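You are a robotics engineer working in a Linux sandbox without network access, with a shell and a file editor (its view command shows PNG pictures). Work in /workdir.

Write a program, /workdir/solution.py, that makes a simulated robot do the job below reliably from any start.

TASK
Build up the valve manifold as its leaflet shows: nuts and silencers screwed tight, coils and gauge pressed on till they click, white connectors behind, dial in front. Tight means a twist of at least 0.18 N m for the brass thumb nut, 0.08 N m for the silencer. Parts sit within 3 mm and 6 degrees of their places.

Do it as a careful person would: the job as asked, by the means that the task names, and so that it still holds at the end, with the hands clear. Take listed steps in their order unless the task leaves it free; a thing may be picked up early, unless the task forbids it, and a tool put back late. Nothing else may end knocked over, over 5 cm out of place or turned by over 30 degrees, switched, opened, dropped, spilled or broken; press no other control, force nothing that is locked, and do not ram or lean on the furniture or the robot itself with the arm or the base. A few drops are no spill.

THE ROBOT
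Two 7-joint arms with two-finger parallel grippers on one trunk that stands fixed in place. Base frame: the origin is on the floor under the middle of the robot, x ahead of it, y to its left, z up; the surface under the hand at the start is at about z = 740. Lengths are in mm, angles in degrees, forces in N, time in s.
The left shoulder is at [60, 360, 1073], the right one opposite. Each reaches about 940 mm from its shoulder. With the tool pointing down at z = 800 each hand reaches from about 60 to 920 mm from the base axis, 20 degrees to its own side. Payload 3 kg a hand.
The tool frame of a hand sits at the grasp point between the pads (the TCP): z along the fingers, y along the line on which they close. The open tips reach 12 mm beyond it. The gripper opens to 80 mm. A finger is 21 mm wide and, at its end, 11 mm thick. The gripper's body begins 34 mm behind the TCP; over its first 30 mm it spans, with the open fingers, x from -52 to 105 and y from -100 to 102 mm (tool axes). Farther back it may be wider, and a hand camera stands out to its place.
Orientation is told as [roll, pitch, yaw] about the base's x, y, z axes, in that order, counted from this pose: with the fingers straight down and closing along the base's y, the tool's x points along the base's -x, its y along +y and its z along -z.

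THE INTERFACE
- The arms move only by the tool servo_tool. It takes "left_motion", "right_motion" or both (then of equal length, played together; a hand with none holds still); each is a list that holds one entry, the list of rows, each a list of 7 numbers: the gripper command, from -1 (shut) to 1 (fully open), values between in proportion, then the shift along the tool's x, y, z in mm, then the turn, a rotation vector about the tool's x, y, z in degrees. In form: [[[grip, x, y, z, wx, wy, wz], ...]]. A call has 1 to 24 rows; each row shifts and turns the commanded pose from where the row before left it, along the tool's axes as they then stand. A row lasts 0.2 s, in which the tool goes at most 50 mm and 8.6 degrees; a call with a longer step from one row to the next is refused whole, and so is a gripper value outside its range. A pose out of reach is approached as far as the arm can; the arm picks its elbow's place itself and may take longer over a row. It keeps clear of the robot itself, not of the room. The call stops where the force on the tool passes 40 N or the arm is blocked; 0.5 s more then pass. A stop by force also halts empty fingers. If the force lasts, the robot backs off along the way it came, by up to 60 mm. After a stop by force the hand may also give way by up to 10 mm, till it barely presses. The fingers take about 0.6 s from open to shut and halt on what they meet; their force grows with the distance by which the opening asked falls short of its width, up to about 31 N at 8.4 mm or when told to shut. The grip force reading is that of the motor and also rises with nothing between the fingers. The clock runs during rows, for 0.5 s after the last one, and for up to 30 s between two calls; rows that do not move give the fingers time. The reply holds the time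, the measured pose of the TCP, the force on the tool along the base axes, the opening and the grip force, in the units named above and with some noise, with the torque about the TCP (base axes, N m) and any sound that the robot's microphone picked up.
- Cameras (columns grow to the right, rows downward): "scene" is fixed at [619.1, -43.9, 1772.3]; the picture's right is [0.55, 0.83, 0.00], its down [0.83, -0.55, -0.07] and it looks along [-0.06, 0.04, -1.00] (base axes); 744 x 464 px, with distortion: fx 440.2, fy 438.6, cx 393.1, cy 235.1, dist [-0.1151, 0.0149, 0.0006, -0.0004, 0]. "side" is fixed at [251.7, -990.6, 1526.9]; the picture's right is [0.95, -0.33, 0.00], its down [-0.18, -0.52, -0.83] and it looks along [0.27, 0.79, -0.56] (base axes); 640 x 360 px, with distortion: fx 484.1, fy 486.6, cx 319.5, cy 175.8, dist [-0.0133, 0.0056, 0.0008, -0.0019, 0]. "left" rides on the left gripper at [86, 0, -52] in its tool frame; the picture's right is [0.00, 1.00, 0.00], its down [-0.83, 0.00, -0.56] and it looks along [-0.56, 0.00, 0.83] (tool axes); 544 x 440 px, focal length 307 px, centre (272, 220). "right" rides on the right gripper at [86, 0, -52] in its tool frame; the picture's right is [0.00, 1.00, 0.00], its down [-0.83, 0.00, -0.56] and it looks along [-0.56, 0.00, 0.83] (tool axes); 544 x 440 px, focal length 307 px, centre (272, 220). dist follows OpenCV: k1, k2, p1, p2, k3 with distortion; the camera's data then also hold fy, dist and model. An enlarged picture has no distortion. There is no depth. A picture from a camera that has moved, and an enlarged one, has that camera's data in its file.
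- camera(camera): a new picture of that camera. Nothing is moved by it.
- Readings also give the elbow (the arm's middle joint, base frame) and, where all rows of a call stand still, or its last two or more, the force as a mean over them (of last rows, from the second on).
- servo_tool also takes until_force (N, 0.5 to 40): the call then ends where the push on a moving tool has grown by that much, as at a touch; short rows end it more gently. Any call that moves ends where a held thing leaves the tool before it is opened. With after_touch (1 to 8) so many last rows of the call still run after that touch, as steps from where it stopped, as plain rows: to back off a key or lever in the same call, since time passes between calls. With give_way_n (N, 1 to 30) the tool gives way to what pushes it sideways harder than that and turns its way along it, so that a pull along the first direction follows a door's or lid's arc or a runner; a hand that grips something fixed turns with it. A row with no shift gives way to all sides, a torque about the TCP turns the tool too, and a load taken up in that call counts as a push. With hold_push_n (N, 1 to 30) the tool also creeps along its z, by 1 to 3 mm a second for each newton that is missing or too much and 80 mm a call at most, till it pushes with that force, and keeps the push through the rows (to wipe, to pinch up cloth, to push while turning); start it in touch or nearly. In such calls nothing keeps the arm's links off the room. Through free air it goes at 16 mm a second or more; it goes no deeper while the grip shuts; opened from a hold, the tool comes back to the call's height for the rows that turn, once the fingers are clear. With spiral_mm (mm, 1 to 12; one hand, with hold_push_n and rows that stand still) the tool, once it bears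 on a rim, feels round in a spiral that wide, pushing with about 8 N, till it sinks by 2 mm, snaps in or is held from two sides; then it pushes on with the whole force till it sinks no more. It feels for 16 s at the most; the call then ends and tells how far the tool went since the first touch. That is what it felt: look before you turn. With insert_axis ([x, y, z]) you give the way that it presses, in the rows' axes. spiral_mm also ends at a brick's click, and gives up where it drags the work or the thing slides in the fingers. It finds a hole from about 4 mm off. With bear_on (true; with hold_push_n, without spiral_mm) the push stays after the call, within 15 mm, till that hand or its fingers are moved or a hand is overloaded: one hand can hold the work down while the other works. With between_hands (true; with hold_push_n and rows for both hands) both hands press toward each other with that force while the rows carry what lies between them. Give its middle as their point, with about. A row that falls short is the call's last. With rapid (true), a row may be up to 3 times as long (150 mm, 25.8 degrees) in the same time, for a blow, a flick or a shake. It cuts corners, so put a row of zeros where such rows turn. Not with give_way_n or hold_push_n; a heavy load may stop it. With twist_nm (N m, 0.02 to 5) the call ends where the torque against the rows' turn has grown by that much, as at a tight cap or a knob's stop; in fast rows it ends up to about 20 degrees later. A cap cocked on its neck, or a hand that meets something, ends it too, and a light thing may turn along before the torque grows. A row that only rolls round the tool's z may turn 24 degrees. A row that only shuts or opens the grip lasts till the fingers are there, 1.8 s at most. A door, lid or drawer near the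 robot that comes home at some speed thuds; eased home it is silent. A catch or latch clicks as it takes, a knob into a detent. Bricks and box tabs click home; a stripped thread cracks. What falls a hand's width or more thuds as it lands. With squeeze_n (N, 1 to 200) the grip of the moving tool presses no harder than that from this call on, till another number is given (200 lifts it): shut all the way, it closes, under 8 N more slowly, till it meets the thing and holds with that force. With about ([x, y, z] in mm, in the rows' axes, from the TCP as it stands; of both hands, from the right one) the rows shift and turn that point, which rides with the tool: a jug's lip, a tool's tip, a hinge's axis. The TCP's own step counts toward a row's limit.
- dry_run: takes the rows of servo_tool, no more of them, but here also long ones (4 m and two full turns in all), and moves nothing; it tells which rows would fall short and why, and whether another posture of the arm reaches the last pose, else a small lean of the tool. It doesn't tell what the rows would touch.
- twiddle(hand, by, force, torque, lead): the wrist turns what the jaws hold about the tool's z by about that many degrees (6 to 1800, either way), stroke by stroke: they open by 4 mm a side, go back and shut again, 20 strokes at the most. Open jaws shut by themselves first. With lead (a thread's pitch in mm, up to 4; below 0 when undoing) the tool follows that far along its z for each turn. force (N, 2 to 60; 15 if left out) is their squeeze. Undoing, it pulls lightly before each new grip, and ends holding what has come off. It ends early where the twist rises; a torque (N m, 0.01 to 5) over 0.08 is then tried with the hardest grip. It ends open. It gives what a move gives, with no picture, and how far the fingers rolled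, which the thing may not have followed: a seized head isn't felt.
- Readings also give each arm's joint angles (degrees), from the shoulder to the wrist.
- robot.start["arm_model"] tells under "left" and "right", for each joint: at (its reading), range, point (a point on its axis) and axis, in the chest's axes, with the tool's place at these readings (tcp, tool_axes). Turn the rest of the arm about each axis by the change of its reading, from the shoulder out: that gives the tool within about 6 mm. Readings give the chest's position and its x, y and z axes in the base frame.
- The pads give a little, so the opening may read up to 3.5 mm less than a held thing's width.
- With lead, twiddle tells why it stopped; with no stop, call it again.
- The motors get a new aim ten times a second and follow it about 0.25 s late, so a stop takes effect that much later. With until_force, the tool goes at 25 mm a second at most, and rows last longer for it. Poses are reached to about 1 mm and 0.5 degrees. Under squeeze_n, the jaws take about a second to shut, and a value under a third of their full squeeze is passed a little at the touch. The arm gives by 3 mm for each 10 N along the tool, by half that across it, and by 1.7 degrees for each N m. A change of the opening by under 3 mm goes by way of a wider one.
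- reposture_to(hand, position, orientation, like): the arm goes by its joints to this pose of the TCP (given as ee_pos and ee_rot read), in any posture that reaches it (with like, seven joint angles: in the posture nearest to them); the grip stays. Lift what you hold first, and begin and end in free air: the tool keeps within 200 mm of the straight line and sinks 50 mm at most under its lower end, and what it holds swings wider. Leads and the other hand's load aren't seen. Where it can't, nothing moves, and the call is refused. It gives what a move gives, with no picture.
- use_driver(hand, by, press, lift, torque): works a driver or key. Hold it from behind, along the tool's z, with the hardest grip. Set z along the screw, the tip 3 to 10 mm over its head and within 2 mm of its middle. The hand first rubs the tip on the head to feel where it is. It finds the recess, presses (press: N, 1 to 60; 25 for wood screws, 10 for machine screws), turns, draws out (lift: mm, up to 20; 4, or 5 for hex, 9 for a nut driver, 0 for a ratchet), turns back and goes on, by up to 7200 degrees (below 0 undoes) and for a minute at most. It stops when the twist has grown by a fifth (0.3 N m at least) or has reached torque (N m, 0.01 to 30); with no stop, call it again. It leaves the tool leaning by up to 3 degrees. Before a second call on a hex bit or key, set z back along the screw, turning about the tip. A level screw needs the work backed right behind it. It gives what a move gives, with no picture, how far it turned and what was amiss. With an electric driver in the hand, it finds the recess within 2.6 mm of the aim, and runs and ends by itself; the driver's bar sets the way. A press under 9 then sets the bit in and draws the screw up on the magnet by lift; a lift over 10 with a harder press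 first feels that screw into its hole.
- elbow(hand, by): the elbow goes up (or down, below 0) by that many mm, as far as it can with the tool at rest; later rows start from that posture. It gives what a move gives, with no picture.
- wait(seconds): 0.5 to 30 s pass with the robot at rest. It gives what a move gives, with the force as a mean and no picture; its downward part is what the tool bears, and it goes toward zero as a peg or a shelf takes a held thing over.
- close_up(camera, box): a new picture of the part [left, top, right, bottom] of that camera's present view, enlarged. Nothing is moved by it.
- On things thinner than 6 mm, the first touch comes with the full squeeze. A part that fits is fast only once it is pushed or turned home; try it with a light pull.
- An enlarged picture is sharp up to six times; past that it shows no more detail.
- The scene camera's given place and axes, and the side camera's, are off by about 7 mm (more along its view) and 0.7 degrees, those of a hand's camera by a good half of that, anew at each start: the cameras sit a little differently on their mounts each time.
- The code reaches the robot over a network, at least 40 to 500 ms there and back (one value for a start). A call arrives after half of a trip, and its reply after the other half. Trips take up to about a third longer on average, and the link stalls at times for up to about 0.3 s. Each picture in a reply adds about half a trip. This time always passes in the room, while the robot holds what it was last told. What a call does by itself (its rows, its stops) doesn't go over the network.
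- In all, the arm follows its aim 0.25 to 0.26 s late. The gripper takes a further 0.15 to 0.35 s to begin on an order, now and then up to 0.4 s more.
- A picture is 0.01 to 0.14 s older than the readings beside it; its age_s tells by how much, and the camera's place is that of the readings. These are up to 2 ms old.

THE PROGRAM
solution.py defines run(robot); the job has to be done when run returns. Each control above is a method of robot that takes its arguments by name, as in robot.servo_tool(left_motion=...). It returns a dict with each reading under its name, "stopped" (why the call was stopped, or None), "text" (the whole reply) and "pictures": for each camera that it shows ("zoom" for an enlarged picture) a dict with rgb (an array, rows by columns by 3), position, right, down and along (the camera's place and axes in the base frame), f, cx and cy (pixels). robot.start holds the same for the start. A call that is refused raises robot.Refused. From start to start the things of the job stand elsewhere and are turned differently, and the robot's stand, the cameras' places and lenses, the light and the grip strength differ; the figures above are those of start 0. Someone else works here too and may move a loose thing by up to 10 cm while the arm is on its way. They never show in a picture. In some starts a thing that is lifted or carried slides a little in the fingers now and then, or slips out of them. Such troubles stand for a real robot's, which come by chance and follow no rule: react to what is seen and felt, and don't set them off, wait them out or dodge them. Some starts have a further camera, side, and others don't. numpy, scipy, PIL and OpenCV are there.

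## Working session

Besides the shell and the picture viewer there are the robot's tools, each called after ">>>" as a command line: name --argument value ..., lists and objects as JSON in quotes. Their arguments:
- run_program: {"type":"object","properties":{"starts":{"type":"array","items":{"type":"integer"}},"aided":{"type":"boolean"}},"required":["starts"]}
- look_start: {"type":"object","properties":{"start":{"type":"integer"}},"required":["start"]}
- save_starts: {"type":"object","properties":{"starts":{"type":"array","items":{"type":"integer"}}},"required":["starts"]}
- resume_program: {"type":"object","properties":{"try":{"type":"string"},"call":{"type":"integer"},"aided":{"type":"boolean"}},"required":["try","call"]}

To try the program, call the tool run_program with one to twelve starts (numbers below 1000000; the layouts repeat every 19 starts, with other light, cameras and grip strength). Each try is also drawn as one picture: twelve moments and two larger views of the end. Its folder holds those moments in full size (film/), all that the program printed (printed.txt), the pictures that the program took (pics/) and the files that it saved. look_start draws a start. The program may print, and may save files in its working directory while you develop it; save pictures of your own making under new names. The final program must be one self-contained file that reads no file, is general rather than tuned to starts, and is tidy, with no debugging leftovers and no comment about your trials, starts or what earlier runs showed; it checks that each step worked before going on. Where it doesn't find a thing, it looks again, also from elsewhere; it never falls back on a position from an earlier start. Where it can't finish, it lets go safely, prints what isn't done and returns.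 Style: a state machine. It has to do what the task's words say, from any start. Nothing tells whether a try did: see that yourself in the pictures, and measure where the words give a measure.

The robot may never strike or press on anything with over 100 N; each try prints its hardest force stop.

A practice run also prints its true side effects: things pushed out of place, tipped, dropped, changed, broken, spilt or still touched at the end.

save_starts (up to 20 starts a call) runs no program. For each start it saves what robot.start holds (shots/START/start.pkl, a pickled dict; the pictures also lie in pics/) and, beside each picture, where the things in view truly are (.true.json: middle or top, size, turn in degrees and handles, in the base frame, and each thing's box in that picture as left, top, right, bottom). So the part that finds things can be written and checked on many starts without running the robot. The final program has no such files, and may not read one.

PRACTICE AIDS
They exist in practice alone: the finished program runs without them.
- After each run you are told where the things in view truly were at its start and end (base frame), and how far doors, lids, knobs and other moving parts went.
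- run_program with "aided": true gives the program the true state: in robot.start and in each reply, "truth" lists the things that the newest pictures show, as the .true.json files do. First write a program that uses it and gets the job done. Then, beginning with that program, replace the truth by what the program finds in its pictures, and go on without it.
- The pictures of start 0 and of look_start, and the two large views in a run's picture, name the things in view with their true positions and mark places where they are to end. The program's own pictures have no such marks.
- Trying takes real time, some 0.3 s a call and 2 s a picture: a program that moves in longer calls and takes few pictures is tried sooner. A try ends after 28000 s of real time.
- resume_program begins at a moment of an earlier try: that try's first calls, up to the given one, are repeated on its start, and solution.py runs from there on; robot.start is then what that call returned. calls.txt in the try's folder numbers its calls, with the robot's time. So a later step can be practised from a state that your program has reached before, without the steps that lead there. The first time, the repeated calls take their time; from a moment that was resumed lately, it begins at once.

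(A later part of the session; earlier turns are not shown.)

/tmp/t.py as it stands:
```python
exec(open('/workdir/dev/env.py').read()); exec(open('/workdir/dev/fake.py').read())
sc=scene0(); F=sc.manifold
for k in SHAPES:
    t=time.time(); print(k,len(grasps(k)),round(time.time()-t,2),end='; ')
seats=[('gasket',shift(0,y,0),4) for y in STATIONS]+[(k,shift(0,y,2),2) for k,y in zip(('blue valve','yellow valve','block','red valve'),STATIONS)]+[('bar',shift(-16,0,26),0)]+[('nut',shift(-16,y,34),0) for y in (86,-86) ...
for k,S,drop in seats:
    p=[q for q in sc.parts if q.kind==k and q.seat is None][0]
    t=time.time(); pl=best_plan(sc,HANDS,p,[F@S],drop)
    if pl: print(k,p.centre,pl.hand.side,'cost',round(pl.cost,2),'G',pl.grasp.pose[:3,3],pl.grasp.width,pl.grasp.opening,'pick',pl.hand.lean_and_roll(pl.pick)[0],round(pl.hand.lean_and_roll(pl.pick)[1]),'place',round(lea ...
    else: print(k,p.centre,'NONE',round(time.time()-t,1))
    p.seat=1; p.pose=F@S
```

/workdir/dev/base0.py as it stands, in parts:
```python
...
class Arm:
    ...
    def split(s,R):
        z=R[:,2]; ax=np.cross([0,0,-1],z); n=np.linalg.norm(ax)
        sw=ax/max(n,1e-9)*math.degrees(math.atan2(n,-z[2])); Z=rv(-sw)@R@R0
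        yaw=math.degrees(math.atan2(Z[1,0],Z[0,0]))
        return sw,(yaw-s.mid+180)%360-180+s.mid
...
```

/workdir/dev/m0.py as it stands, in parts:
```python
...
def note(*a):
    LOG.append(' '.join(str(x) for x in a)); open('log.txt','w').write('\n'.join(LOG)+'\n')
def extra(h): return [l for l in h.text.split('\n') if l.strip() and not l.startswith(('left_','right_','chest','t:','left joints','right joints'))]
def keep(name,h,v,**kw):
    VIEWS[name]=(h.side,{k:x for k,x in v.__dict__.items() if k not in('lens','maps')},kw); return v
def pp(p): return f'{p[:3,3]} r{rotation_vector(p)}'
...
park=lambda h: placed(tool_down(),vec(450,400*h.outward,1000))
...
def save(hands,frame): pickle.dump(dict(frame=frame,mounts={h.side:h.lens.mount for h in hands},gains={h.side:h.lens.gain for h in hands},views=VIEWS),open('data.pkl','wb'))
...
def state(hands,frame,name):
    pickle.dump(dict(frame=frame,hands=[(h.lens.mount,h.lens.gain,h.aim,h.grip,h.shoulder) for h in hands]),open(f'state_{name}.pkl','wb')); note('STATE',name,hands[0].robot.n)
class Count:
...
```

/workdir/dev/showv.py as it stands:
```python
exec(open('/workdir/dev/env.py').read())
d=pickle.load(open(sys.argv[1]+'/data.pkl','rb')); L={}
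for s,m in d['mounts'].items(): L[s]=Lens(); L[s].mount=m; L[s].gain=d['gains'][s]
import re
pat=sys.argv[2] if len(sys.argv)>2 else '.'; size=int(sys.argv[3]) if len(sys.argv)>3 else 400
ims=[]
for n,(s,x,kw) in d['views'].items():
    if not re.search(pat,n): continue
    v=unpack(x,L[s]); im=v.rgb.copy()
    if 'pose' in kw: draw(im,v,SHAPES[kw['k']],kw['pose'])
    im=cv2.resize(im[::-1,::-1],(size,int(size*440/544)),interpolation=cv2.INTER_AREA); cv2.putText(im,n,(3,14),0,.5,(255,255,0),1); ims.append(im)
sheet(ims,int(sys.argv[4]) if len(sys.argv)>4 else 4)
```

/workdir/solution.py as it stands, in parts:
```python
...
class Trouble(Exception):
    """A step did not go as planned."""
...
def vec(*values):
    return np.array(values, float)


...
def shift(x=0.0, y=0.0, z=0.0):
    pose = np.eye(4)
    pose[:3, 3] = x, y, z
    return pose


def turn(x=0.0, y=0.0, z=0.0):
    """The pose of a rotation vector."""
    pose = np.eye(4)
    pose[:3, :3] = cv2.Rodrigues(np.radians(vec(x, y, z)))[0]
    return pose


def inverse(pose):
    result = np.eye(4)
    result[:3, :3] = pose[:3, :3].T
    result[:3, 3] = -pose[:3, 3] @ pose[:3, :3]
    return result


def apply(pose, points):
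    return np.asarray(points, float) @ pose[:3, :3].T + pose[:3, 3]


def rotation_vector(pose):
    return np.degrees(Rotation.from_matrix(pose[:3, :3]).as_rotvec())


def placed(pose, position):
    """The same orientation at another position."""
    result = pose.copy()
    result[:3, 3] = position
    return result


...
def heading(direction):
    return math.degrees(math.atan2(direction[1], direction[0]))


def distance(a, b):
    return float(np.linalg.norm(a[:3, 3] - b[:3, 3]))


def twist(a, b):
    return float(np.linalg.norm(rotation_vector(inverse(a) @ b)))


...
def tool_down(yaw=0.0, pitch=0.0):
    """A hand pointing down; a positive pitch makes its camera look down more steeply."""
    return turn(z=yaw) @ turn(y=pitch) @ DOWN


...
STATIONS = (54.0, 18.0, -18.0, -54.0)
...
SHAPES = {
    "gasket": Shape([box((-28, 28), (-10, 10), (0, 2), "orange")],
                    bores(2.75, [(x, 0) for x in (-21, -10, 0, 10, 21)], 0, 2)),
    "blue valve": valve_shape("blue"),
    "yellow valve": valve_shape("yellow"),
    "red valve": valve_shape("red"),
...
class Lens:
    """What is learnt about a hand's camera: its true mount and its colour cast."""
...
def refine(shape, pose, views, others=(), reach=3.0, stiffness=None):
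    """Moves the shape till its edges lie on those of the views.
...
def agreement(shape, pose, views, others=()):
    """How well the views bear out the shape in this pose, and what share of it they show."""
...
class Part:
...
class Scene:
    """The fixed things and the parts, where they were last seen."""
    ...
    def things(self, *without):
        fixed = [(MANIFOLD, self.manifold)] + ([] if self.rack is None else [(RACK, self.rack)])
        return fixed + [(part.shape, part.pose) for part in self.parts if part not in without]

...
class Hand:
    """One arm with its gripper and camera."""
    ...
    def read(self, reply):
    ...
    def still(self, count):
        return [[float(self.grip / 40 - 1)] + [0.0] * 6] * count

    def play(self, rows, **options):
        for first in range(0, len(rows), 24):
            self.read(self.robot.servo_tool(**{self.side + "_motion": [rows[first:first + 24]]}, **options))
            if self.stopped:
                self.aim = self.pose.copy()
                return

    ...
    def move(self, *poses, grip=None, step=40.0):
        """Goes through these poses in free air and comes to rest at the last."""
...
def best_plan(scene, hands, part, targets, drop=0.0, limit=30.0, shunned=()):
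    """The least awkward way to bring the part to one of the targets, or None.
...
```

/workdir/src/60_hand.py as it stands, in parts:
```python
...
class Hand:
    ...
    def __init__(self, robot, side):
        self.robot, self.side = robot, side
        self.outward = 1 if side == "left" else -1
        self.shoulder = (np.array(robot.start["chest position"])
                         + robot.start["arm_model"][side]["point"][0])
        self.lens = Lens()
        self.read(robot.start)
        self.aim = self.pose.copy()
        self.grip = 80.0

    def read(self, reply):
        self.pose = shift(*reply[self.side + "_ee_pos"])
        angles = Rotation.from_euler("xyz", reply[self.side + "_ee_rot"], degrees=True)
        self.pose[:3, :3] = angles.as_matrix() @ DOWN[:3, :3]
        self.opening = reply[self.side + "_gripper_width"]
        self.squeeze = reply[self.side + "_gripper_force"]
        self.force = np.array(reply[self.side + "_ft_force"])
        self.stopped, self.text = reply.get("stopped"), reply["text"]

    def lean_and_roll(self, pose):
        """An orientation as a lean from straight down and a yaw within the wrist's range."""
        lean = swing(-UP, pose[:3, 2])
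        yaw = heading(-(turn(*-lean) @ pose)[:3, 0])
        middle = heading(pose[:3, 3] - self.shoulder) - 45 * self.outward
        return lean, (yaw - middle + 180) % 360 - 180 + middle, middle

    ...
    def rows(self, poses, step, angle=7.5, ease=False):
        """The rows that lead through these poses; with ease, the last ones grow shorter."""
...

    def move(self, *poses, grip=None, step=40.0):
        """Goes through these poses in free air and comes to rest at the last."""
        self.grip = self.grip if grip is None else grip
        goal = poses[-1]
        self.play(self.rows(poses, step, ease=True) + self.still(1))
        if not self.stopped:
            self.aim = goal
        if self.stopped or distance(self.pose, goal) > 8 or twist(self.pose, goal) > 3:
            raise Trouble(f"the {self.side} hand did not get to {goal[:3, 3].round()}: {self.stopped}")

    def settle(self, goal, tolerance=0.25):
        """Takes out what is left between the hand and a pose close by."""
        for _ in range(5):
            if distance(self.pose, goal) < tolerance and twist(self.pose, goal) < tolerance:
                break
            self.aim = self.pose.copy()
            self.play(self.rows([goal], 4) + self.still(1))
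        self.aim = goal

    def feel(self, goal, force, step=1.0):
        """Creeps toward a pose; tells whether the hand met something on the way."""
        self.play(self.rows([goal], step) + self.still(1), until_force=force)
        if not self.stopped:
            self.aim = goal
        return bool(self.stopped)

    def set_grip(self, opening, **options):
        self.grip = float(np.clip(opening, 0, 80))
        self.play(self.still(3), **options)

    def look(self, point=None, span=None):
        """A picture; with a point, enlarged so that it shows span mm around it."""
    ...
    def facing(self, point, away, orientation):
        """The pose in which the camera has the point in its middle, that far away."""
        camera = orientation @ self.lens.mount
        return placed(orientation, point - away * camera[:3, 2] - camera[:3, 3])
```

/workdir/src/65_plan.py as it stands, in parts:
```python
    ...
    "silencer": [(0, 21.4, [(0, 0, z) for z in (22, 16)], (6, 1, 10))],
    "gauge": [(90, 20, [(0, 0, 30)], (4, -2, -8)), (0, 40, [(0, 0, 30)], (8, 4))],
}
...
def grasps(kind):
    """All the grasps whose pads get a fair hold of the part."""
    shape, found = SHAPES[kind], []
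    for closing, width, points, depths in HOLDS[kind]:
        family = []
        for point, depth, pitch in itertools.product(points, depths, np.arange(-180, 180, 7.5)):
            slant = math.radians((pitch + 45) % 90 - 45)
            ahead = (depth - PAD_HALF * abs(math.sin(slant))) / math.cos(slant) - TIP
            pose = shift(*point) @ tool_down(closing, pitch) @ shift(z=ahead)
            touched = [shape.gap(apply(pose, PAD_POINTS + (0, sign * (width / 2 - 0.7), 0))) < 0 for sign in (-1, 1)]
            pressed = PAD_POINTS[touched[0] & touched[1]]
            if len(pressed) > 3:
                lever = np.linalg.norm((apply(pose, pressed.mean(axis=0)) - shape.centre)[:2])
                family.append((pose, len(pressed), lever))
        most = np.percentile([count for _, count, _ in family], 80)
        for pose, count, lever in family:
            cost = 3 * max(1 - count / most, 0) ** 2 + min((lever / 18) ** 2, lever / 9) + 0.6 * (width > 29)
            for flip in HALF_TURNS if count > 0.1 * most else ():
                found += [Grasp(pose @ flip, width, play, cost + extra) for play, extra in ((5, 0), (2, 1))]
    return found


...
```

```bash
cd /workdir; python - <<'E'
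s=open('src/65_plan.py').read()
s=s.replace('(0, 40, [(0, 0, 30)], (8, 4))]','(0, 40, [(x, 0, 30) for x in (0, 3, -3, 6, -6)], (8, 4))]')
s=s.replace('cost = 3 * max(1 - count / most, 0) ** 2','cost = 4 * max(1 - count / most, 0) ** 2')
open('src/65_plan.py','w').write(s)
E
python /tmp/t.py | grep -E "^(bar|gauge|.*valve)"; cat src/*.py dev/m0.py dev/m4.py > solution.py; python -c "import solution"
```

```text
gasket 4024 0.49; blue valve 6592 1.08; yellow valve 6592 1.07; red valve 6592 1.04; block 6592 0.77; bar 3416 0.37; nut 368 0.06; coil 2560 0.4; silencer 1104 0.21; gauge 2384 0.48; gasket [546. 146. 744.] left cost 3.7 G [25.63  0.   10.81] 20 30 pick [  7.95 -12.72   0.  ] -148 place 15 0 [0. 0. 0.] 3.3
blue valve [ 799. -282.  761.] right cost 4.19 G [10.17  0.   26.31] 20 30 pick [ -1.83 -14.89   0.  ] -7 place 15 0 [0. 0. 0.] 2.9
yellow valve [ 797. -227.  761.] right cost 1.36 G [-11.75   0.    25.27] 20 30 pick [ 2.69 -7.    0.  ] 21 place 8 0 [0. 0. 0.] 0.9
red valve [ 765. -159.  761.] right cost 5.09 G [ 6.29  0.   30.6 ] 20 30 pick [  0.79 -22.49   0.  ] 2 place 23 0 [0. 0. 0.] 4.0
bar [680.  23. 744.] left cost 9.39 G [ 0.   76.35 14.27] 18 28 pick [-7.24  1.94  0.  ] 75 place 7 -90 [0. 0. 0.] 9.8
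gauge [780.    15.   776.95] left cost 1.08 G [ 4.78  0.   39.27] 40 50 pick [ 0.  -7.5  0. ] 0 place 8 0 [0. 0. 0.] 0.4
```

>>> run_program --starts '[19,38,57]' --aided true

```text
start 19: the program crashed; ended at 15 s after 11 calls; force stops 0; side effects: none; picture: runs/017_start19/film.png
truly, at the start (base frame, mm): valve gasket middle [546.0, 146.0, 744.0], turned -58.0 degrees; valve gasket middle [698.0, 265.0, 741.0], turned 84.0 degrees; valve gasket middle [566.0, 214.0, 741.0], turned 75.0 degrees; valve gasket middle [704.0, 112.0, 749.0], turned 69.0 degrees; blue valve middle [799.0, -282.0, 761.0], turned -97.0 degrees; yellow valve middle [797.0, -227.0, 761.0], turned -69.0 degrees; red valve middle [765.0, -159.0, 761.0], turned -88.0 degrees; blanking block middle [557.0, -259.0, 752.0], turned -101.0 degrees; clamp bar middle [680.0, 23.0, 744.0], turned 75.0 degrees; solenoid coil middle [675.0, -149.0, 752.0], turned -84.0 degrees; solenoid coil middle [706.0, -211.0, 752.0], turned -71.0 degrees; solenoid coil middle [726.0, -256.0, 752.0], turned -103.0 degrees; brass thumb nut middle [640.0, 200.0, 747.0], turned -79.0 degrees; silencer middle [780.0, -45.0, 773.0], turned 0.0 degrees; brass thumb nut middle [647.0, -240.0, 747.0], turned 33.0 degrees; silencer middle [780.0, -97.0, 773.0], turned 0.0 degrees
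truly, at the end (base frame, mm): valve gasket middle [546.0, 146.0, 744.0], turned -58.0 degrees; valve gasket middle [698.0, 265.0, 741.0], turned 84.0 degrees; valve gasket middle [566.0, 214.0, 741.0], turned 75.0 degrees; valve gasket middle [704.0, 112.0, 749.0], turned 69.0 degrees; blue valve middle [799.0, -282.0, 761.0], turned -97.0 degrees; yellow valve middle [797.0, -227.0, 761.0], turned -69.0 degrees; red valve middle [765.0, -159.0, 761.0], turned -88.0 degrees; blanking block middle [557.0, -259.0, 752.0], turned -101.0 degrees; clamp bar middle [680.0, 23.0, 744.0], turned 75.0 degrees; solenoid coil middle [675.0, -149.0, 752.0], turned -84.0 degrees; solenoid coil middle [706.0, -211.0, 752.0], turned -71.0 degrees; solenoid coil middle [726.0, -256.0, 752.0], turned -103.0 degrees; brass thumb nut middle [640.0, 200.0, 747.0], turned -79.0 degrees; silencer middle [780.0, -45.0, 773.0], turned 0.0 degrees; brass thumb nut middle [647.0, -240.0, 747.0], turned 33.0 degrees; silencer middle [780.0, -97.0, 773.0], turned 0.0 degrees
Traceback (most recent call last):
  File "solution.py", line 984, in run
    hands,frame=calibrate(robot); R,L=hands; F=frame
                ~~~~~~~~~^^^^^^^
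  File "solution.py", line 937, in calibrate
    h.move(p); a=h.pose; h.play(h.still(2))
    ~~~~~~^^^
  File "solution.py", line 678, in move
    raise Trouble(f"the {self.side} hand did not get to {goal[:3, 3].round()}: {self.stopped}")
<run_path>.Trouble: the right hand did not get to [649.   3. 835.]: None

start 38: the program crashed; ended at 1166 s after 321 calls; force stops 0; side effects: none; picture: runs/017_start38/film.png
truly, at the start (base frame, mm): valve gasket middle [546.0, 146.0, 744.0], turned -58.0 degrees; valve gasket middle [698.0, 265.0, 741.0], turned 84.0 degrees; valve gasket middle [566.0, 214.0, 741.0], turned 75.0 degrees; valve gasket middle [704.0, 112.0, 749.0], turned 69.0 degrees; blue valve middle [799.0, -282.0, 761.0], turned -97.0 degrees; yellow valve middle [797.0, -227.0, 761.0], turned -69.0 degrees; red valve middle [765.0, -159.0, 761.0], turned -88.0 degrees; blanking block middle [557.0, -259.0, 752.0], turned -101.0 degrees; clamp bar middle [680.0, 23.0, 744.0], turned 75.0 degrees; solenoid coil middle [675.0, -149.0, 752.0], turned -84.0 degrees; solenoid coil middle [706.0, -211.0, 752.0], turned -71.0 degrees; solenoid coil middle [726.0, -256.0, 752.0], turned -103.0 degrees; brass thumb nut middle [640.0, 200.0, 747.0], turned -79.0 degrees; silencer middle [780.0, -45.0, 773.0], turned 0.0 degrees; brass thumb nut middle [647.0, -240.0, 747.0], turned 33.0 degrees; silencer middle [780.0, -97.0, 773.0], turned 0.0 degrees
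truly, at the end (base frame, mm): valve gasket middle [610.0, 55.0, 773.0], turned -90.0 degrees; valve gasket middle [610.0, 20.0, 773.0], turned -91.0 degrees; valve gasket middle [610.0, -16.0, 773.0], turned 89.0 degrees; valve gasket middle [610.0, -52.0, 773.0], turned 90.0 degrees; blue valve middle [609.0, 56.0, 796.0], turned -90.0 degrees; yellow valve middle [609.0, 20.0, 796.0], turned -90.0 degrees; red valve middle [610.0, -52.0, 796.0], turned -90.0 degrees; blanking block middle [609.0, -16.0, 786.0], turned -90.0 degrees; clamp bar middle [594.0, 2.0, 809.0], turned -91.0 degrees; solenoid coil middle [675.0, -149.0, 752.0], turned -84.0 degrees; solenoid coil middle [706.0, -211.0, 752.0], turned -71.0 degrees; solenoid coil middle [726.0, -256.0, 752.0], turned -103.0 degrees; brass thumb nut middle [594.0, 88.0, 812.0], turned 44.0 degrees; silencer middle [780.0, -45.0, 773.0], turned 0.0 degrees; brass thumb nut middle [593.0, -84.0, 830.0], turned -127.0 degrees; silencer middle [780.0, -97.0, 773.0], turned 0.0 degrees
Traceback (most recent call last):
  File "solution.py", line 1035, in run
    travel(h,placed(q,(*q[:2,3],max(q[2,3],875))),**(dict(grip=80) if j else {})); V.append(keep(f'{n}_placed{j}',h,h.look(c,2.4*s.radius+30)))
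    ~~~~~~^^^^^^^^^^^^^^^^^^^^^^^^^^^^^^^^^^^^^^^^^^^^^^^^^^^^^^^^^^^^^^^^^^^^^^^
  File "solution.py", line 981, in travel
    h.move(placed(h.aim,(*h.aim[:2,3],max(z,h.aim[2,3]))),placed(p,(*p[:2,3],max(z,p[2,3]))),p,**k)
    ~~~~~~^^^^^^^^^^^^^^^^^^^^^^^^^^^^^^^^^^^^^^^^^^^^^^^^^^^^^^^^^^^^^^^^^^^^^^^^^^^^^^^^^^^^^^^^^
  File "solution.py", line 678, in move
    raise Trouble(f"the {self.side} hand did not get to {goal[:3, 3].round()}: {self.stopped}")
<run_path>.Trouble: the right hand did not get to [570. -81. 921.]: None

start 57: the program crashed; ended at 11 s after 8 calls; force stops 0; side effects: none; picture: runs/017_start57/film.png
truly, at the start (base frame, mm): valve gasket middle [546.0, 146.0, 744.0], turned -58.0 degrees; valve gasket middle [698.0, 265.0, 741.0], turned 84.0 degrees; valve gasket middle [566.0, 214.0, 741.0], turned 75.0 degrees; valve gasket middle [704.0, 112.0, 749.0], turned 69.0 degrees; blue valve middle [799.0, -282.0, 761.0], turned -97.0 degrees; yellow valve middle [797.0, -227.0, 761.0], turned -69.0 degrees; red valve middle [765.0, -159.0, 761.0], turned -88.0 degrees; blanking block middle [557.0, -259.0, 752.0], turned -101.0 degrees; clamp bar middle [680.0, 23.0, 744.0], turned 75.0 degrees; solenoid coil middle [675.0, -149.0, 752.0], turned -84.0 degrees; solenoid coil middle [706.0, -211.0, 752.0], turned -71.0 degrees; solenoid coil middle [726.0, -256.0, 752.0], turned -103.0 degrees; brass thumb nut middle [640.0, 200.0, 747.0], turned -79.0 degrees; silencer middle [780.0, -45.0, 773.0], turned 0.0 degrees; brass thumb nut middle [647.0, -240.0, 747.0], turned 33.0 degrees; silencer middle [780.0, -97.0, 773.0], turned 0.0 degrees
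truly, at the end (base frame, mm): valve gasket middle [546.0, 146.0, 744.0], turned -58.0 degrees; valve gasket middle [698.0, 265.0, 741.0], turned 84.0 degrees; valve gasket middle [566.0, 214.0, 741.0], turned 75.0 degrees; valve gasket middle [704.0, 112.0, 749.0], turned 69.0 degrees; blue valve middle [799.0, -282.0, 761.0], turned -97.0 degrees; yellow valve middle [797.0, -227.0, 761.0], turned -69.0 degrees; red valve middle [765.0, -159.0, 761.0], turned -88.0 degrees; blanking block middle [557.0, -259.0, 752.0], turned -101.0 degrees; clamp bar middle [680.0, 23.0, 744.0], turned 75.0 degrees; solenoid coil middle [675.0, -149.0, 752.0], turned -84.0 degrees; solenoid coil middle [706.0, -211.0, 752.0], turned -71.0 degrees; solenoid coil middle [726.0, -256.0, 752.0], turned -103.0 degrees; brass thumb nut middle [640.0, 200.0, 747.0], turned -79.0 degrees; silencer middle [780.0, -45.0, 773.0], turned 0.0 degrees; brass thumb nut middle [647.0, -240.0, 747.0], turned 33.0 degrees; silencer middle [780.0, -97.0, 773.0], turned 0.0 degrees
Traceback (most recent call last):
  File "solution.py", line 984, in run
    hands,frame=calibrate(robot); R,L=hands; F=frame
                ~~~~~~~~~^^^^^^^
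  File "solution.py", line 937, in calibrate
    h.move(p); a=h.pose; h.play(h.still(2))
    ~~~~~~^^^
  File "solution.py", line 678, in move
    raise Trouble(f"the {self.side} hand did not get to {goal[:3, 3].round()}: {self.stopped}")
<run_path>.Trouble: the right hand did not get to [639.  94. 876.]: None
```

```bash
cd /workdir; cat runs/017_start19/log.txt runs/017_start57/log.txt; tail -n +15 runs/017_start38/log.txt | grep -v STATE| grep -v gask | grep -vE "fit d|touch|open" | cut -c1-420;  python dev/showv.py runs/017_start38 '^(8|9|10).*(held|above|side|placed)' 330 5
```

```text
cal right [639.36 -81.75 876.05] err 0.6 0.0 12
cal right [639.36  88.25 876.05] err 1.56 0.24 12
cal right [639.36 -75.75 876.05] err 0.87 0.24 12
4blue right cost 4.4 G [10.17  0.   26.31] r[  0. 165.   0.] 20
4blue grip 19.3 30.0 [ 0.  -0.3 -0.3] []
4blue lift 19.3 29.7 [-0.9 -0.1 -1.2] []
4blue inhand [0.76 0.03 0.45] r[ 0.48 -1.16  0.57] (0.5146362053961553, 0.7832167832167832)
4blue insert False [ 0.24  0.1  -0.91] r[ 0.1   0.2  -0.27] [ 0.2 -0.6  0.8] []
4blue PLACED [-0.6   0.87  0.06] r[ 0.8  -0.09  0.96] (0.5211064923862362, 1.0)
5yell right cost 1.6 G [-11.75   0.    25.27] r[  0.  172.5   0. ] 20
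5yell grip 19.4 29.8 [0.4 0.3 0.6] []
5yell lift 19.4 29.8 [ 1.   0.1 -0.7] []
5yell inhand [0.83 0.1  0.73] r[ 0.49 -0.71  0.05] (0.4869338050443976, 0.6083916083916084)
5yell insert False [ 0.74  0.53 -1.39] r[ 0.1  -0.    0.09] [ 3.5 -0.4 -0.4] []
5yell PLACED [-0.59  1.08  0.15] r[ 0.78 -0.08  0.41] (0.5409247460771878, 1.0)
6bloc right cost 1.0 G [-4.  0. 24.] r[  0. 180.   0.] 20
6bloc grip 19.2 29.7 [-0.4 -0.6  0.8] []
6bloc lift 19.2 29.5 [ 0.5 -0.8 -0.6] []
6bloc inhand [ 0.65 -0.18 -0.65] r[ 0.14 -0.11 -0.29] (0.8209574639086801, 0.6818181818181818)
6bloc insert True [0.13 0.86 0.17] r[-0.2   0.1  -0.05] [-0.5 -0.2 -0.4] []
6bloc PLACED [-0.37  0.78  0.25] r[ 0.58  0.17 -0.02] (0.6238243014391677, 1.0)
7red  right cost 5.4 G [ 6.29  0.   30.6 ] r[176.54   0.    35.12] 20
7red  grip 19.3 29.9 [-0.8 -0.6  0. ] []
7red  lift 19.3 29.8 [-1.   0.6 -0.3] []
7red  inhand [-1.79 -0.1  -1.23] r[-0.58  0.91 -0.03] (0.6635350278603911, 0.668918918918919)
7red  insert True [-0.44 -0.03  4.61] r[0.   0.1  0.04] [ 1.1  0.8 -0.8] []
7red  PLACED [ 0.06 -0.02  1.11] r[0.59 0.43 0.28] (0.4872040662168718, 1.0)
8bar left cost 9.6 G [ 0.   76.35 14.27] r[ 123.4  -123.4     8.09] 18
8bar grip 17.1 29.8 [ 0.  -0.8  0.5] []
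8bar lift 17.1 30.1 [-0.7 -0.4 -0.1] []
8bar inhand [ 0.27  1.51 -1.33] r[ 0.43 -0.02  0.26] (0.6333642881829575, 0.4068965517241379)
8bar insert False [-0.84  0.35  0.56] r[ 0.03 -0.22  0.07] [-1.6  0.2 -0.5] []
8bar PLACED [ 1.19  0.37 -0.05] r[   1.43    0.15 -179.93] (0.3995977269507776, 1.0)
9nut left cost 0.0 G [-0.  0. 18.] r[180.   0.   0.] 25.4
9nut grip 24.5 30.5 [-0.2  0.1 -0.9] []
9nut lift 24.5 30.1 [ 0.3  0.  -0.5] []
9nut inhand [-0.82  0.15 -0.46] r[0.26 0.74 0.99] (0.6443142566249914, 0.7070707070707071)
9nut insert True [ 0.   -0.24  6.68] r[-0.1  -0.2  -0.06] [0.5 0.4 0.4] []
9nut twiddle 665.9 [-0.04 -0.37  5.47] r[ -0.54  -0.35 139.54] 39.2 ['fingers rolled: 1120.0', 'strokes: 7']
9nut twiddle 727.7 [-0.65  0.19  6.48] r[  0.02   0.41 138.84] 38.4 ['fingers rolled: 900.0', 'strokes: 6']
9nut twiddle 791.2 [ 0.76 -1.05  4.47] r[ -0.75   0.56 138.33] 38.8 ['fingers rolled: 900.0', 'strokes: 6']
9nut twiddle 854.0 [-0.51 -0.19  4.48] r[ -0.09   0.86 138.23] 39.7 ['fingers rolled: 900.0', 'strokes: 6']
9nut PLACED [-0.1  -0.12 -1.29] r[  2.15   0.92 151.43] (0.5284012479708744, 1.0)
10nut right cost 0.1 G [-0.  0. 18.] r[  0. 180.   0.] 25.4
10nut grip 24.4 29.8 [0.1 0.2 0.3] []
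10nut lift 24.4 30.1 [-0.5 -0.1  0.9] []
10nut inhand [ 1.57 -0.12 -0.77] r[ 0.15 -0.6  -1.09] (0.6447880504102067, 0.7)
10nut insert True [ 0.66  1.56 14.52] r[-0.   -0.3   0.54] [-1.7 -0.1  4.7] []
10nut twiddle 971.9 [-3.95 -3.05 21.2 ] r[   0.58   -0.07 -140.06] 38.4 ['fingers rolled: 1040.0', 'strokes: 7']
10nut twiddle 1034.9 [-3.43 -4.3  24.59] r[   0.81    0.84 -140.16] 38.4 ['fingers rolled: 900.0', 'strokes: 6']
10nut twiddle 1097.6 [-3.39 -3.06 24.78] r[   1.18    0.97 -140.65] 38.4 ['fingers rolled: 900.0', 'strokes: 6']
10nut twiddle 1160.5 [-4.35 -3.83 25.17] r[   1.55    1.5  -141.04] 38.4 ['fingers rolled: 900.0', 'strokes: 6']
```

View /tmp/a.png

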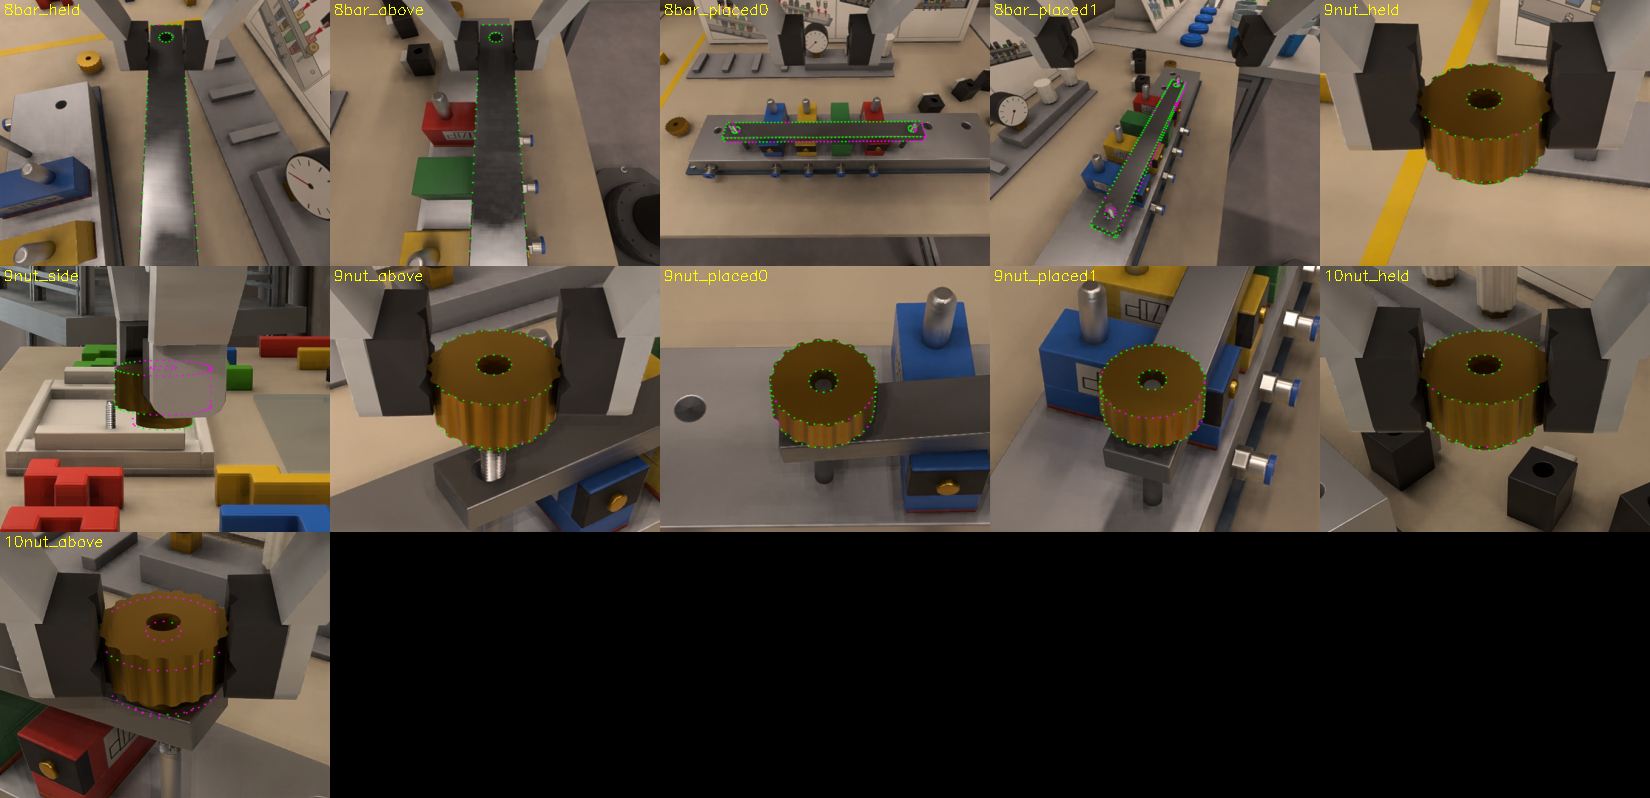

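```bash
cd /workdir; grep STATE runs/017_start38/log.txt | tail -4; ls -la --time-style=full-iso runs/017_start38/pics | sed -n '4p;$p'; cat > dev/m5.py <<'E'
def run(robot):
    hands=[Hand(robot,s) for s in ('right','left')]
    hands[1].move(park(hands[1]))
    h=hands[0]; h.move(placed(tool_down(0,12),vec(540,-60,1000)))
    for o,p in ((25,(639,-78,876)),(25,(639,92,876)),(28,(649,3,835)),(-15,(610,3,826)),(25,(639,-78,876)),(25,(639,92,876)),(28,(649,3,835))):
        g=placed(tool_down(0,o),vec(*p))
        try: h.move(g)
        except Trouble as e: note('TROUBLE',extra(h))
        for i in range(3):
            note(p,pp(inverse(g)@h.pose),[l for l in h.text.split('\n') if l.startswith(('right_joint','right_elb','right joint'))]); h.play(h.still(2))
E
cat src/*.py dev/m0.py dev/m5.py > solution.py
```

```text
STATE 7red  231
STATE 8bar 257
STATE 9nut 284
STATE 10nut 314
-rw-r--r-- 1 agent agent    194 1970-01-01 00:00:00.000000000 +0000 000_left.json
-rw-r--r-- 1 agent agent 275464 1970-01-01 00:00:00.000000000 +0000 363_zoom.png
```

>>> run_program --starts '[57]'

```text
start 57: the program ran to its end; ended at 42 s after 30 calls; force stops 0; side effects: none; picture: runs/018_start57/film.png
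truly, at the start (base frame, mm): valve gasket middle [546.0, 146.0, 744.0], turned -58.0 degrees; valve gasket middle [698.0, 265.0, 741.0], turned 84.0 degrees; valve gasket middle [566.0, 214.0, 741.0], turned 75.0 degrees; valve gasket middle [704.0, 112.0, 749.0], turned 69.0 degrees; blue valve middle [799.0, -282.0, 761.0], turned -97.0 degrees; yellow valve middle [797.0, -227.0, 761.0], turned -69.0 degrees; red valve middle [765.0, -159.0, 761.0], turned -88.0 degrees; blanking block middle [557.0, -259.0, 752.0], turned -101.0 degrees; clamp bar middle [680.0, 23.0, 744.0], turned 75.0 degrees; solenoid coil middle [675.0, -149.0, 752.0], turned -84.0 degrees; solenoid coil middle [706.0, -211.0, 752.0], turned -71.0 degrees; solenoid coil middle [726.0, -256.0, 752.0], turned -103.0 degrees; brass thumb nut middle [640.0, 200.0, 747.0], turned -79.0 degrees; silencer middle [780.0, -45.0, 773.0], turned 0.0 degrees; brass thumb nut middle [647.0, -240.0, 747.0], turned 33.0 degrees; silencer middle [780.0, -97.0, 773.0], turned 0.0 degrees
truly, at the end (base frame, mm): valve gasket middle [546.0, 146.0, 744.0], turned -58.0 degrees; valve gasket middle [698.0, 265.0, 741.0], turned 84.0 degrees; valve gasket middle [566.0, 214.0, 741.0], turned 75.0 degrees; valve gasket middle [704.0, 112.0, 749.0], turned 69.0 degrees; blue valve middle [799.0, -282.0, 761.0], turned -97.0 degrees; yellow valve middle [797.0, -227.0, 761.0], turned -69.0 degrees; red valve middle [765.0, -159.0, 761.0], turned -88.0 degrees; blanking block middle [557.0, -259.0, 752.0], turned -101.0 degrees; clamp bar middle [680.0, 23.0, 744.0], turned 75.0 degrees; solenoid coil middle [675.0, -149.0, 752.0], turned -84.0 degrees; solenoid coil middle [706.0, -211.0, 752.0], turned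 -71.0 degrees; solenoid coil middle [726.0, -256.0, 752.0], turned -103.0 degrees; brass thumb nut middle [640.0, 200.0, 747.0], turned -79.0 degrees; silencer middle [780.0, -45.0, 773.0], turned 0.0 degrees; brass thumb nut middle [647.0, -240.0, 747.0], turned 33.0 degrees; silencer middle [780.0, -97.0, 773.0], turned 0.0 degrees
```

```bash
cd /workdir; cat runs/018_start57/log.txt
```

```text
(639, -78, 876) [0.88 0.3  1.18] r[-0.02 -0.2  -0.18] ['right_joint angles: [17.6, 43.7, 7.5, 80.9, 4.7, 78.5, 22.0]', 'right_elbow: [321.3, -266.5, 1245.3]', "right joints allow a turn about the tool's z of: [110.0, -250.0]"]
(639, -78, 876) [0.97 0.3  1.23] r[-0.02 -0.3  -0.18] ['right_joint angles: [17.6, 43.6, 7.5, 80.9, 4.7, 78.5, 22.0]', 'right_elbow: [321.3, -266.5, 1245.3]', "right joints allow a turn about the tool's z of: [110.0, -250.0]"]
(639, -78, 876) [0.97 0.3  1.23] r[-0.02 -0.3  -0.18] ['right_joint angles: [17.6, 43.7, 7.5, 80.9, 4.7, 78.5, 22.0]', 'right_elbow: [321.3, -266.5, 1245.3]', "right joints allow a turn about the tool's z of: [110.0, -250.0]"]
(639, 92, 876) [ 2.53 -1.9   0.96] r[-0.06 -0.2  -0.09] ['right_joint angles: [32.3, 73.2, 5.6, 27.7, 8.7, 99.6, 34.7]', 'right_elbow: [329.5, -182.6, 1086.9]', "right joints allow a turn about the tool's z of: [0.0, 0.0]"]
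(639, 92, 876) [ 2.57 -1.9   0.87] r[-0.06 -0.2  -0.09] ['right_joint angles: [32.3, 73.2, 5.6, 27.7, 8.7, 99.6, 34.7]', 'right_elbow: [329.5, -182.6, 1086.9]', "right joints allow a turn about the tool's z of: [0.0, 0.0]"]
(639, 92, 876) [ 2.53 -1.9   0.96] r[-0.06 -0.2  -0.09] ['right_joint angles: [32.3, 73.2, 5.6, 27.7, 8.7, 99.6, 34.7]', 'right_elbow: [329.5, -182.6, 1086.9]', "right joints allow a turn about the tool's z of: [0.0, 0.0]"]
(649, 3, 835) [-0.15  0.4   0.49] r[ 0.15 -0.1   0.09] ['right_joint angles: [25.8, 61.1, 4.0, 55.7, 9.3, 88.2, 26.2]', 'right_elbow: [339.8, -216.5, 1150.3]', "right joints allow a turn about the tool's z of: [100.0, -250.0]"]
(649, 3, 835) [-0.1  0.4  0.4] r[ 0.15 -0.1   0.09] ['right_joint angles: [25.8, 61.1, 4.0, 55.7, 9.3, 88.2, 26.2]', 'right_elbow: [339.8, -216.5, 1150.3]', "right joints allow a turn about the tool's z of: [100.0, -250.0]"]
(649, 3, 835) [-0.1  0.4  0.4] r[ 0.15 -0.1   0.09] ['right_joint angles: [25.8, 61.1, 4.0, 55.7, 9.3, 88.2, 26.2]', 'right_elbow: [339.8, -216.5, 1150.3]', "right joints allow a turn about the tool's z of: [100.0, -250.0]"]
(610, 3, 826) [ 0.09 -0.7  -0.44] r[-0.05 -0.2   0.19] ['right_joint angles: [44.1, 35.4, -10.4, 111.8, -8.0, 21.1, 43.5]', 'right_elbow: [250.2, -196.9, 1284.7]', "right joints allow a turn about the tool's z of: [120.0, -280.0]"]
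(610, 3, 826) [ 0.21 -0.8  -0.37] r[-0.05 -0.2   0.19] ['right_joint angles: [44.1, 35.4, -10.4, 111.8, -8.0, 21.1, 43.5]', 'right_elbow: [250.2, -196.9, 1284.7]', "right joints allow a turn about the tool's z of: [120.0, -280.0]"]
(610, 3, 826) [ 0.21 -0.8  -0.37] r[-0.05 -0.2   0.19] ['right_joint angles: [44.1, 35.4, -10.4, 111.8, -8.0, 21.1, 43.5]', 'right_elbow: [250.2, -196.9, 1284.7]', "right joints allow a turn about the tool's z of: [120.0, -280.0]"]
(639, -78, 876) [ 0.05 -0.4   0.13] r[ 0.18 -0.   -0.18] ['right_joint angles: [21.8, 43.8, 1.8, 80.1, 8.4, 79.4, 19.9]', 'right_elbow: [319.8, -252.6, 1243.5]', "right joints allow a turn about the tool's z of: [110.0, -250.0]"]
(639, -78, 876) [ 0.05 -0.4   0.13] r[ 0.18 -0.   -0.18] ['right_joint angles: [21.8, 43.8, 1.8, 80.1, 8.4, 79.4, 19.9]', 'right_elbow: [319.8, -252.6, 1243.5]', "right joints allow a turn about the tool's z of: [110.0, -250.0]"]
(639, -78, 876) [ 0.05 -0.4   0.13] r[ 0.18 -0.   -0.18] ['right_joint angles: [21.8, 43.8, 1.8, 80.1, 8.4, 79.4, 19.9]', 'right_elbow: [319.8, -252.6, 1243.5]', "right joints allow a turn about the tool's z of: [110.0, -250.0]"]
(639, 92, 876) [ 0.59 -5.6   0.39] r[ 0.08 -0.1  -0.18] ['right_joint angles: [32.1, 74.3, 5.7, 25.7, 8.5, 100.8, 34.5]', 'right_elbow: [331.5, -178.4, 1078.9]', "right joints allow a turn about the tool's z of: [80.0, -250.0]"]
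(639, 92, 876) [ 0.59 -5.7   0.16] r[ 0.08 -0.1  -0.18] ['right_joint angles: [32.0, 74.2, 5.7, 25.9, 8.4, 100.6, 34.5]', 'right_elbow: [331.7, -179.2, 1079.9]', "right joints allow a turn about the tool's z of: [80.0, -250.0]"]
(639, 92, 876) [ 0.59 -5.7   0.16] r[ 0.08 -0.1  -0.18] ['right_joint angles: [32.0, 74.2, 5.7, 25.9, 8.4, 100.6, 34.5]', 'right_elbow: [331.7, -179.2, 1079.9]', "right joints allow a turn about the tool's z of: [80.0, -250.0]"]
(649, 3, 835) [ 1.37 -5.9   0.62] r[ 0.  -0.4  0. ] ['right_joint angles: [25.6, 59.2, 3.6, 59.0, 9.6, 86.5, 25.4]', 'right_elbow: [342.1, -222.6, 1162.5]', "right joints allow a turn about the tool's z of: [100.0, -250.0]"]
(649, 3, 835) [ 1.41 -5.8   0.75] r[ 0.  -0.4  0. ] ['right_joint angles: [25.6, 59.2, 3.6, 59.0, 9.6, 86.6, 25.4]', 'right_elbow: [342.1, -222.6, 1162.5]', "right joints allow a turn about the tool's z of: [100.0, -250.0]"]
(649, 3, 835) [ 1.46 -5.8   0.66] r[ 0.  -0.4  0. ] ['right_joint angles: [25.6, 59.2, 3.6, 59.0, 9.6, 86.6, 25.4]', 'right_elbow: [342.1, -222.6, 1162.5]', "right joints allow a turn about the tool's z of: [100.0, -250.0]"]
```

```bash
cd /workdir; python - <<'E'
s=open('src/60_hand.py').read()
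a=s.index('    def move(self'); b=s.index('    def feel(self')
s=s[:a]+'''    def move(self, *poses, grip=None, step=40.0):
        """Goes through these poses in free air and comes to rest at the last."""
        self.grip = self.grip if grip is None else grip
        goal = poses[-1]
        self.play(self.rows(poses, step, ease=True) + self.still(1))
        if not self.stopped:
            self.settle(goal, 1.6, 2)
        if self.stopped or distance(self.pose, goal) > 5 or twist(self.pose, goal) > 3:
            raise Trouble(f"the {self.side} hand did not get to {goal[:3, 3].round()}")

    def settle(self, goal, tolerance=0.5, tries=3):
        """Takes out what is left between the hand and a pose close by."""
        for _ in range(tries):
            if self.stopped or max(distance(self.pose, goal), 1.5 * twist(self.pose, goal)) < tolerance:
                break
            self.aim = self.pose.copy()
            error = inverse(self.pose) @ goal
            self.aim = goal @ inverse(shift(*0.75 * error[:3, 3]) @ turn(*0.75 * rotation_vector(error)))
            self.play(self.rows([goal], 4) + self.still(1), until_force=8)
        if not self.stopped:
            self.aim = goal

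'''.replace('''            self.aim = self.pose.copy()
            error''','''            error''')+s[b:]
s=s.replace('''        self.stopped, self.text''','''        self.torque = np.array(reply[self.side + "_wrist_torque"])
        self.stopped, self.text''')
open('src/60_hand.py','w').write(s)
E
cat > dev/m6.py <<'E'
import base64
def travel(h,p,**k):
    z=875
    h.move(placed(h.aim,(*h.aim[:2,3],max(z,h.aim[2,3]))),placed(p,(*p[:2,3],max(z,p[2,3]))),p,**k)
def roll(h,by,step,**o):
    n=math.ceil(abs(by)/step); a=h.aim
    h.play([[h.grip/40-1,0,0,0,0,0,by/n]]*n,**o)
    if not h.stopped: h.aim=a@turn(z=by)
def yawof(h): return h.lean_and_roll(h.pose)[1]
def height(h,k,T,n):
    v=keep(n,h,h.look(apply(T,SHAPES[k].centre),70)); best=None
    for z in (0,3,6):
        Q=refine(SHAPES[k],shift(z=z)@T,[v],reach=2.5,stiffness=[3,3,.001,3,3,3]); a=agreement(SHAPES[k],Q,[v])[0]
        if best is None or a>best[0]: best=a,Q
    VIEWS[n][2].update(k=k,pose=best[1]); return round(best[1][2,3]-T[2,3],2),round(best[0],2)
def screw(h,k,T,n,width,tcp,hi,lo,stop_at,strokes=14):
    z=6.7; total=0
    for i in range(strokes):
        h.set_grip(width+6); 
        roll(h,yawof(h)-hi,22)
        z,a=height(h,k,T,f'{n}_s{i}')
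        note(n,'stroke',i,'total',round(total),'z',z,a,'t',[l for l in h.text.split('\n') if l.startswith('t:')])
        if z<stop_at: return False
        h.settle(placed(tool_down(hi),T[:3,3]+(0,0,tcp+z-.4)),.5,2)
        h.set_grip(0,squeeze_n=12); y0=yawof(h)
        roll(h,hi-lo,20,twist_nm=.08); total+=y0-yawof(h); note('   ',round(y0-yawof(h)),h.opening,h.squeeze,h.force,h.torque,extra(h))
        if h.stopped and 'torque' in h.stopped or h.stopped and 'twist' in h.stopped: return True
def tighten(h,n,goal):
    h.set_grip(0,squeeze_n=200); note(n,'hard',h.squeeze,h.torque)
    for i in range(14):
        roll(h,5,2.5); h.play(h.still(2)); note(n,'tight',round(yawof(h),1),h.torque,h.force,extra(h))
        if abs(h.torque[2])>goal: break
def run(robot):
    robot=Count(robot); robot.n=284
    st=pickle.loads(base64.b64decode(STATE)); frame=F=st['frame']; hands=[]
    for side,(m,g,aim,grip,sh) in zip(('right','left'),st['hands']):
        h=Hand.__new__(Hand); h.robot=robot; h.side=side; h.outward=1 if side=='left' else -1; h.shoulder=sh; h.lens=Lens(); h.lens.mount=m; h.lens.gain=g; h.aim=aim; h.grip=grip; h.read(robot.start); h.stopped=None; hands.append(h)
    R,L=hands
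    sc=Scene(frame); sc.rack=shift(780,-45,758); sc.leaflet=shift(830,2,740)@turn(y=18)
    for k,c,y in (('nut',(647,-240,740),0),('coil',(675,-149,740),6),('coil',(706,-211,740),19),('coil',(726,-256,740),-13),('silencer',(780,-45,762),0),('silencer',(780,-97,762),0),('gauge',(780,15,758),0)): sc.parts.append(Part(k,shift(*c)@turn(z=y)))
    seats=[('gasket',shift(0,y,0),4,11) for y in STATIONS]+[(k,shift(0,y,2),2,9) for k,y in zip(('blue valve','yellow valve','block','red valve'),STATIONS)]+[('bar',shift(-16,0,26),0,21)]+[('nut',shift(-16,y,34),0,13) for y in (86,-86)]+[('coil',shift(14,y,26),6,21) for y in (54,18,-54)]+[('gauge',shift(8,127,0),0,16),('silencer',shift(12,-124,0),0,13),('silencer',shift(12,-170,0),0,13)]
    for k,S,_,_ in seats[:10]: p=Part(k,F@S); p.seat=1; sc.parts.append(p)
    last=L
    try:
      screw(L,'nut',F@seats[9][1],'n1',26,18,85,-205,0.8); L.move(shift(z=30)@L.aim)
      for i,(k,S,drop,above) in enumerate(seats):
        if i<10: continue
        p=[q for q in sc.parts if q.kind==k and q.seat is None][0]; s=p.shape; n=f'{i}{k[:4]}'
        pl=best_plan(sc,hands,p,[F@S],drop); h=pl.hand
        if last not in (None,h): travel(last,park(last))
        last=h; V=[]
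        a=placed(tool_down(0,-8),p.centre+vec(-35,30*h.outward,140))
        for j,q in enumerate((a,shift(z=65)@pl.pick)):
            travel(h,q,grip=80 if j==0 else max(50,pl.grasp.opening)) if j==0 else h.move(shift(z=50)@q,q,grip=max(50,pl.grasp.opening))
            V.append(keep(f'{n}_{j}',h,h.look(p.centre,2.4*s.radius+20)))
        P=refine(s,p.pose,V,sc.things(p),reach=4)
        if k in ('nut','silencer'): P=placed(p.pose,P[:3,3])
        note(n,'fit d',pp(inverse(p.pose)@P),agreement(s,P,V)); VIEWS[f'{n}_1'][2].update(k=k,pose=P)
        if k!='gasket': P=placed(turn(z=heading(P[:3,0])),P[:3,3])
        p.pose=P; pl=best_plan(sc,[h],p,[F@S],drop); g=pl.pick
        note(n,h.side,'cost',round(pl.cost,1),'G',pp(pl.grasp.pose),pl.grasp.width)
        h.move(g@shift(z=-45),g@shift(z=-8),grip=pl.grasp.opening,step=15)
        note(n,'touch',h.feel(g@shift(z=1 if k=='gasket' else 0),2.5,1.5),pp(inverse(g)@h.pose))
        h.set_grip(0,squeeze_n=200); H=inverse(h.pose)@pl.start; H[1,3]-=apply(H,s.centre)[1]*(k!='coil')
        note(n,'grip',h.opening,h.squeeze,h.force,extra(h))
        h.move(shift(z=25)@g,step=6); h.move(shift(z=90)@g,step=20); h.play(h.still(4)); note(n,'lift',h.opening,h.squeeze,h.force,extra(h))
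        v=h.look(apply(h.pose@H,s.centre),2.4*s.radius+20); Q=refine(s,v.tool@H,[v],reach=4); H2=inverse(v.tool)@Q; note(n,'inhand',pp(inverse(H)@H2),agreement(s,Q,[v])); keep(f'{n}_held',h,v,k=k,pose=Q)
        if i in(11,14,15):
            o=hands[h is R]; h0=h.aim; travel(h,placed(tool_down(90*h.outward),vec(600,60*h.outward,880))); c=apply(h.pose@H,s.centre)
            q=o.facing(c,230,turn(z=-90*o.outward)@tool_down(0,-52))
            try: travel(o,shift(y=60*o.outward)@q); keep(f'{n}_side',o,o.look(c,70),k=k,pose=h.pose@H)
            except Trouble as e: note(e)
            o.move(park(o))
        T=pl.target; goal=T@inverse(H); a=shift(z=above)@goal
        travel(h,a); h.settle(a,.6)
        keep(f'{n}_above',h,h.look(apply(h.pose@H,s.centre),2.4*s.radius+20),k=k,pose=h.pose@H)
        note(n,'insert',h.feel(shift(z=-1.5)@goal,4,1.5),pp(inverse(T)@h.pose@H),h.force,extra(h)[1:])
        state(hands,frame,n)
        if k in('coil','gauge'):
            note(n,'press',h.feel(shift(z=-10)@goal,22,1),pp(inverse(T)@h.pose@H),h.force,extra(h))
            keep(f'{n}_pressed',h,h.look(apply(h.pose@H,s.centre),2.4*s.radius+20),k=k,pose=T)
        h.stopped=None
        if k=='nut':
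            if screw(h,k,F@S,'n2',26,18,205,-85,-3): tighten(h,'n2',.25)
            h.set_grip(34)
        elif k=='silencer':
            if screw(h,k,F@S,n,22,36,160,55 ,-8,24) if i==15 else screw(h,k,F@S,n,22,36,205,-85,-8): tighten(h,n,.12)
            h.set_grip(30)
        else: h.set_grip(pl.grasp.width+3); note(n,'open',h.opening,h.force,extra(h))
        c=apply(T,s.centre); h.move(shift(z=30)@h.aim,step=8); V=[]
        for j,q in enumerate((h.facing(c,190,tool_down(0,0)),h.facing(c,190,tool_down(-70*h.outward,-10)))):
            travel(h,placed(q,(*q[:2,3],max(q[2,3],875))),**(dict(grip=80) if j else {})); V.append(keep(f'{n}_placed{j}',h,h.look(c,2.4*s.radius+30)))
        Q=refine(s,T,V,sc.things(p),reach=4); note(n,'PLACED',pp(inverse(F@S)@Q),agreement(s,Q,V))
        for j in (0,1): VIEWS[f'{n}_placed{j}'][2].update(k=k,pose=Q)
        p.pose=T; p.seat=1
    finally: save(hands,frame)
E
(cat src/*.py dev/m0.py dev/m6.py; python -c "import base64;print('STATE=',base64.b64encode(open('runs/017_start38/state_9nut.pkl','rb').read()))") > solution.py; python -c "import solution"; sed -n 283,287p runs/017_start38/calls.txt
```

```text
283 598.5 s close_up
284 600.8 s servo_tool
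285 665.9 s twiddle
286 727.7 s twiddle
287 791.2 s twiddle
```

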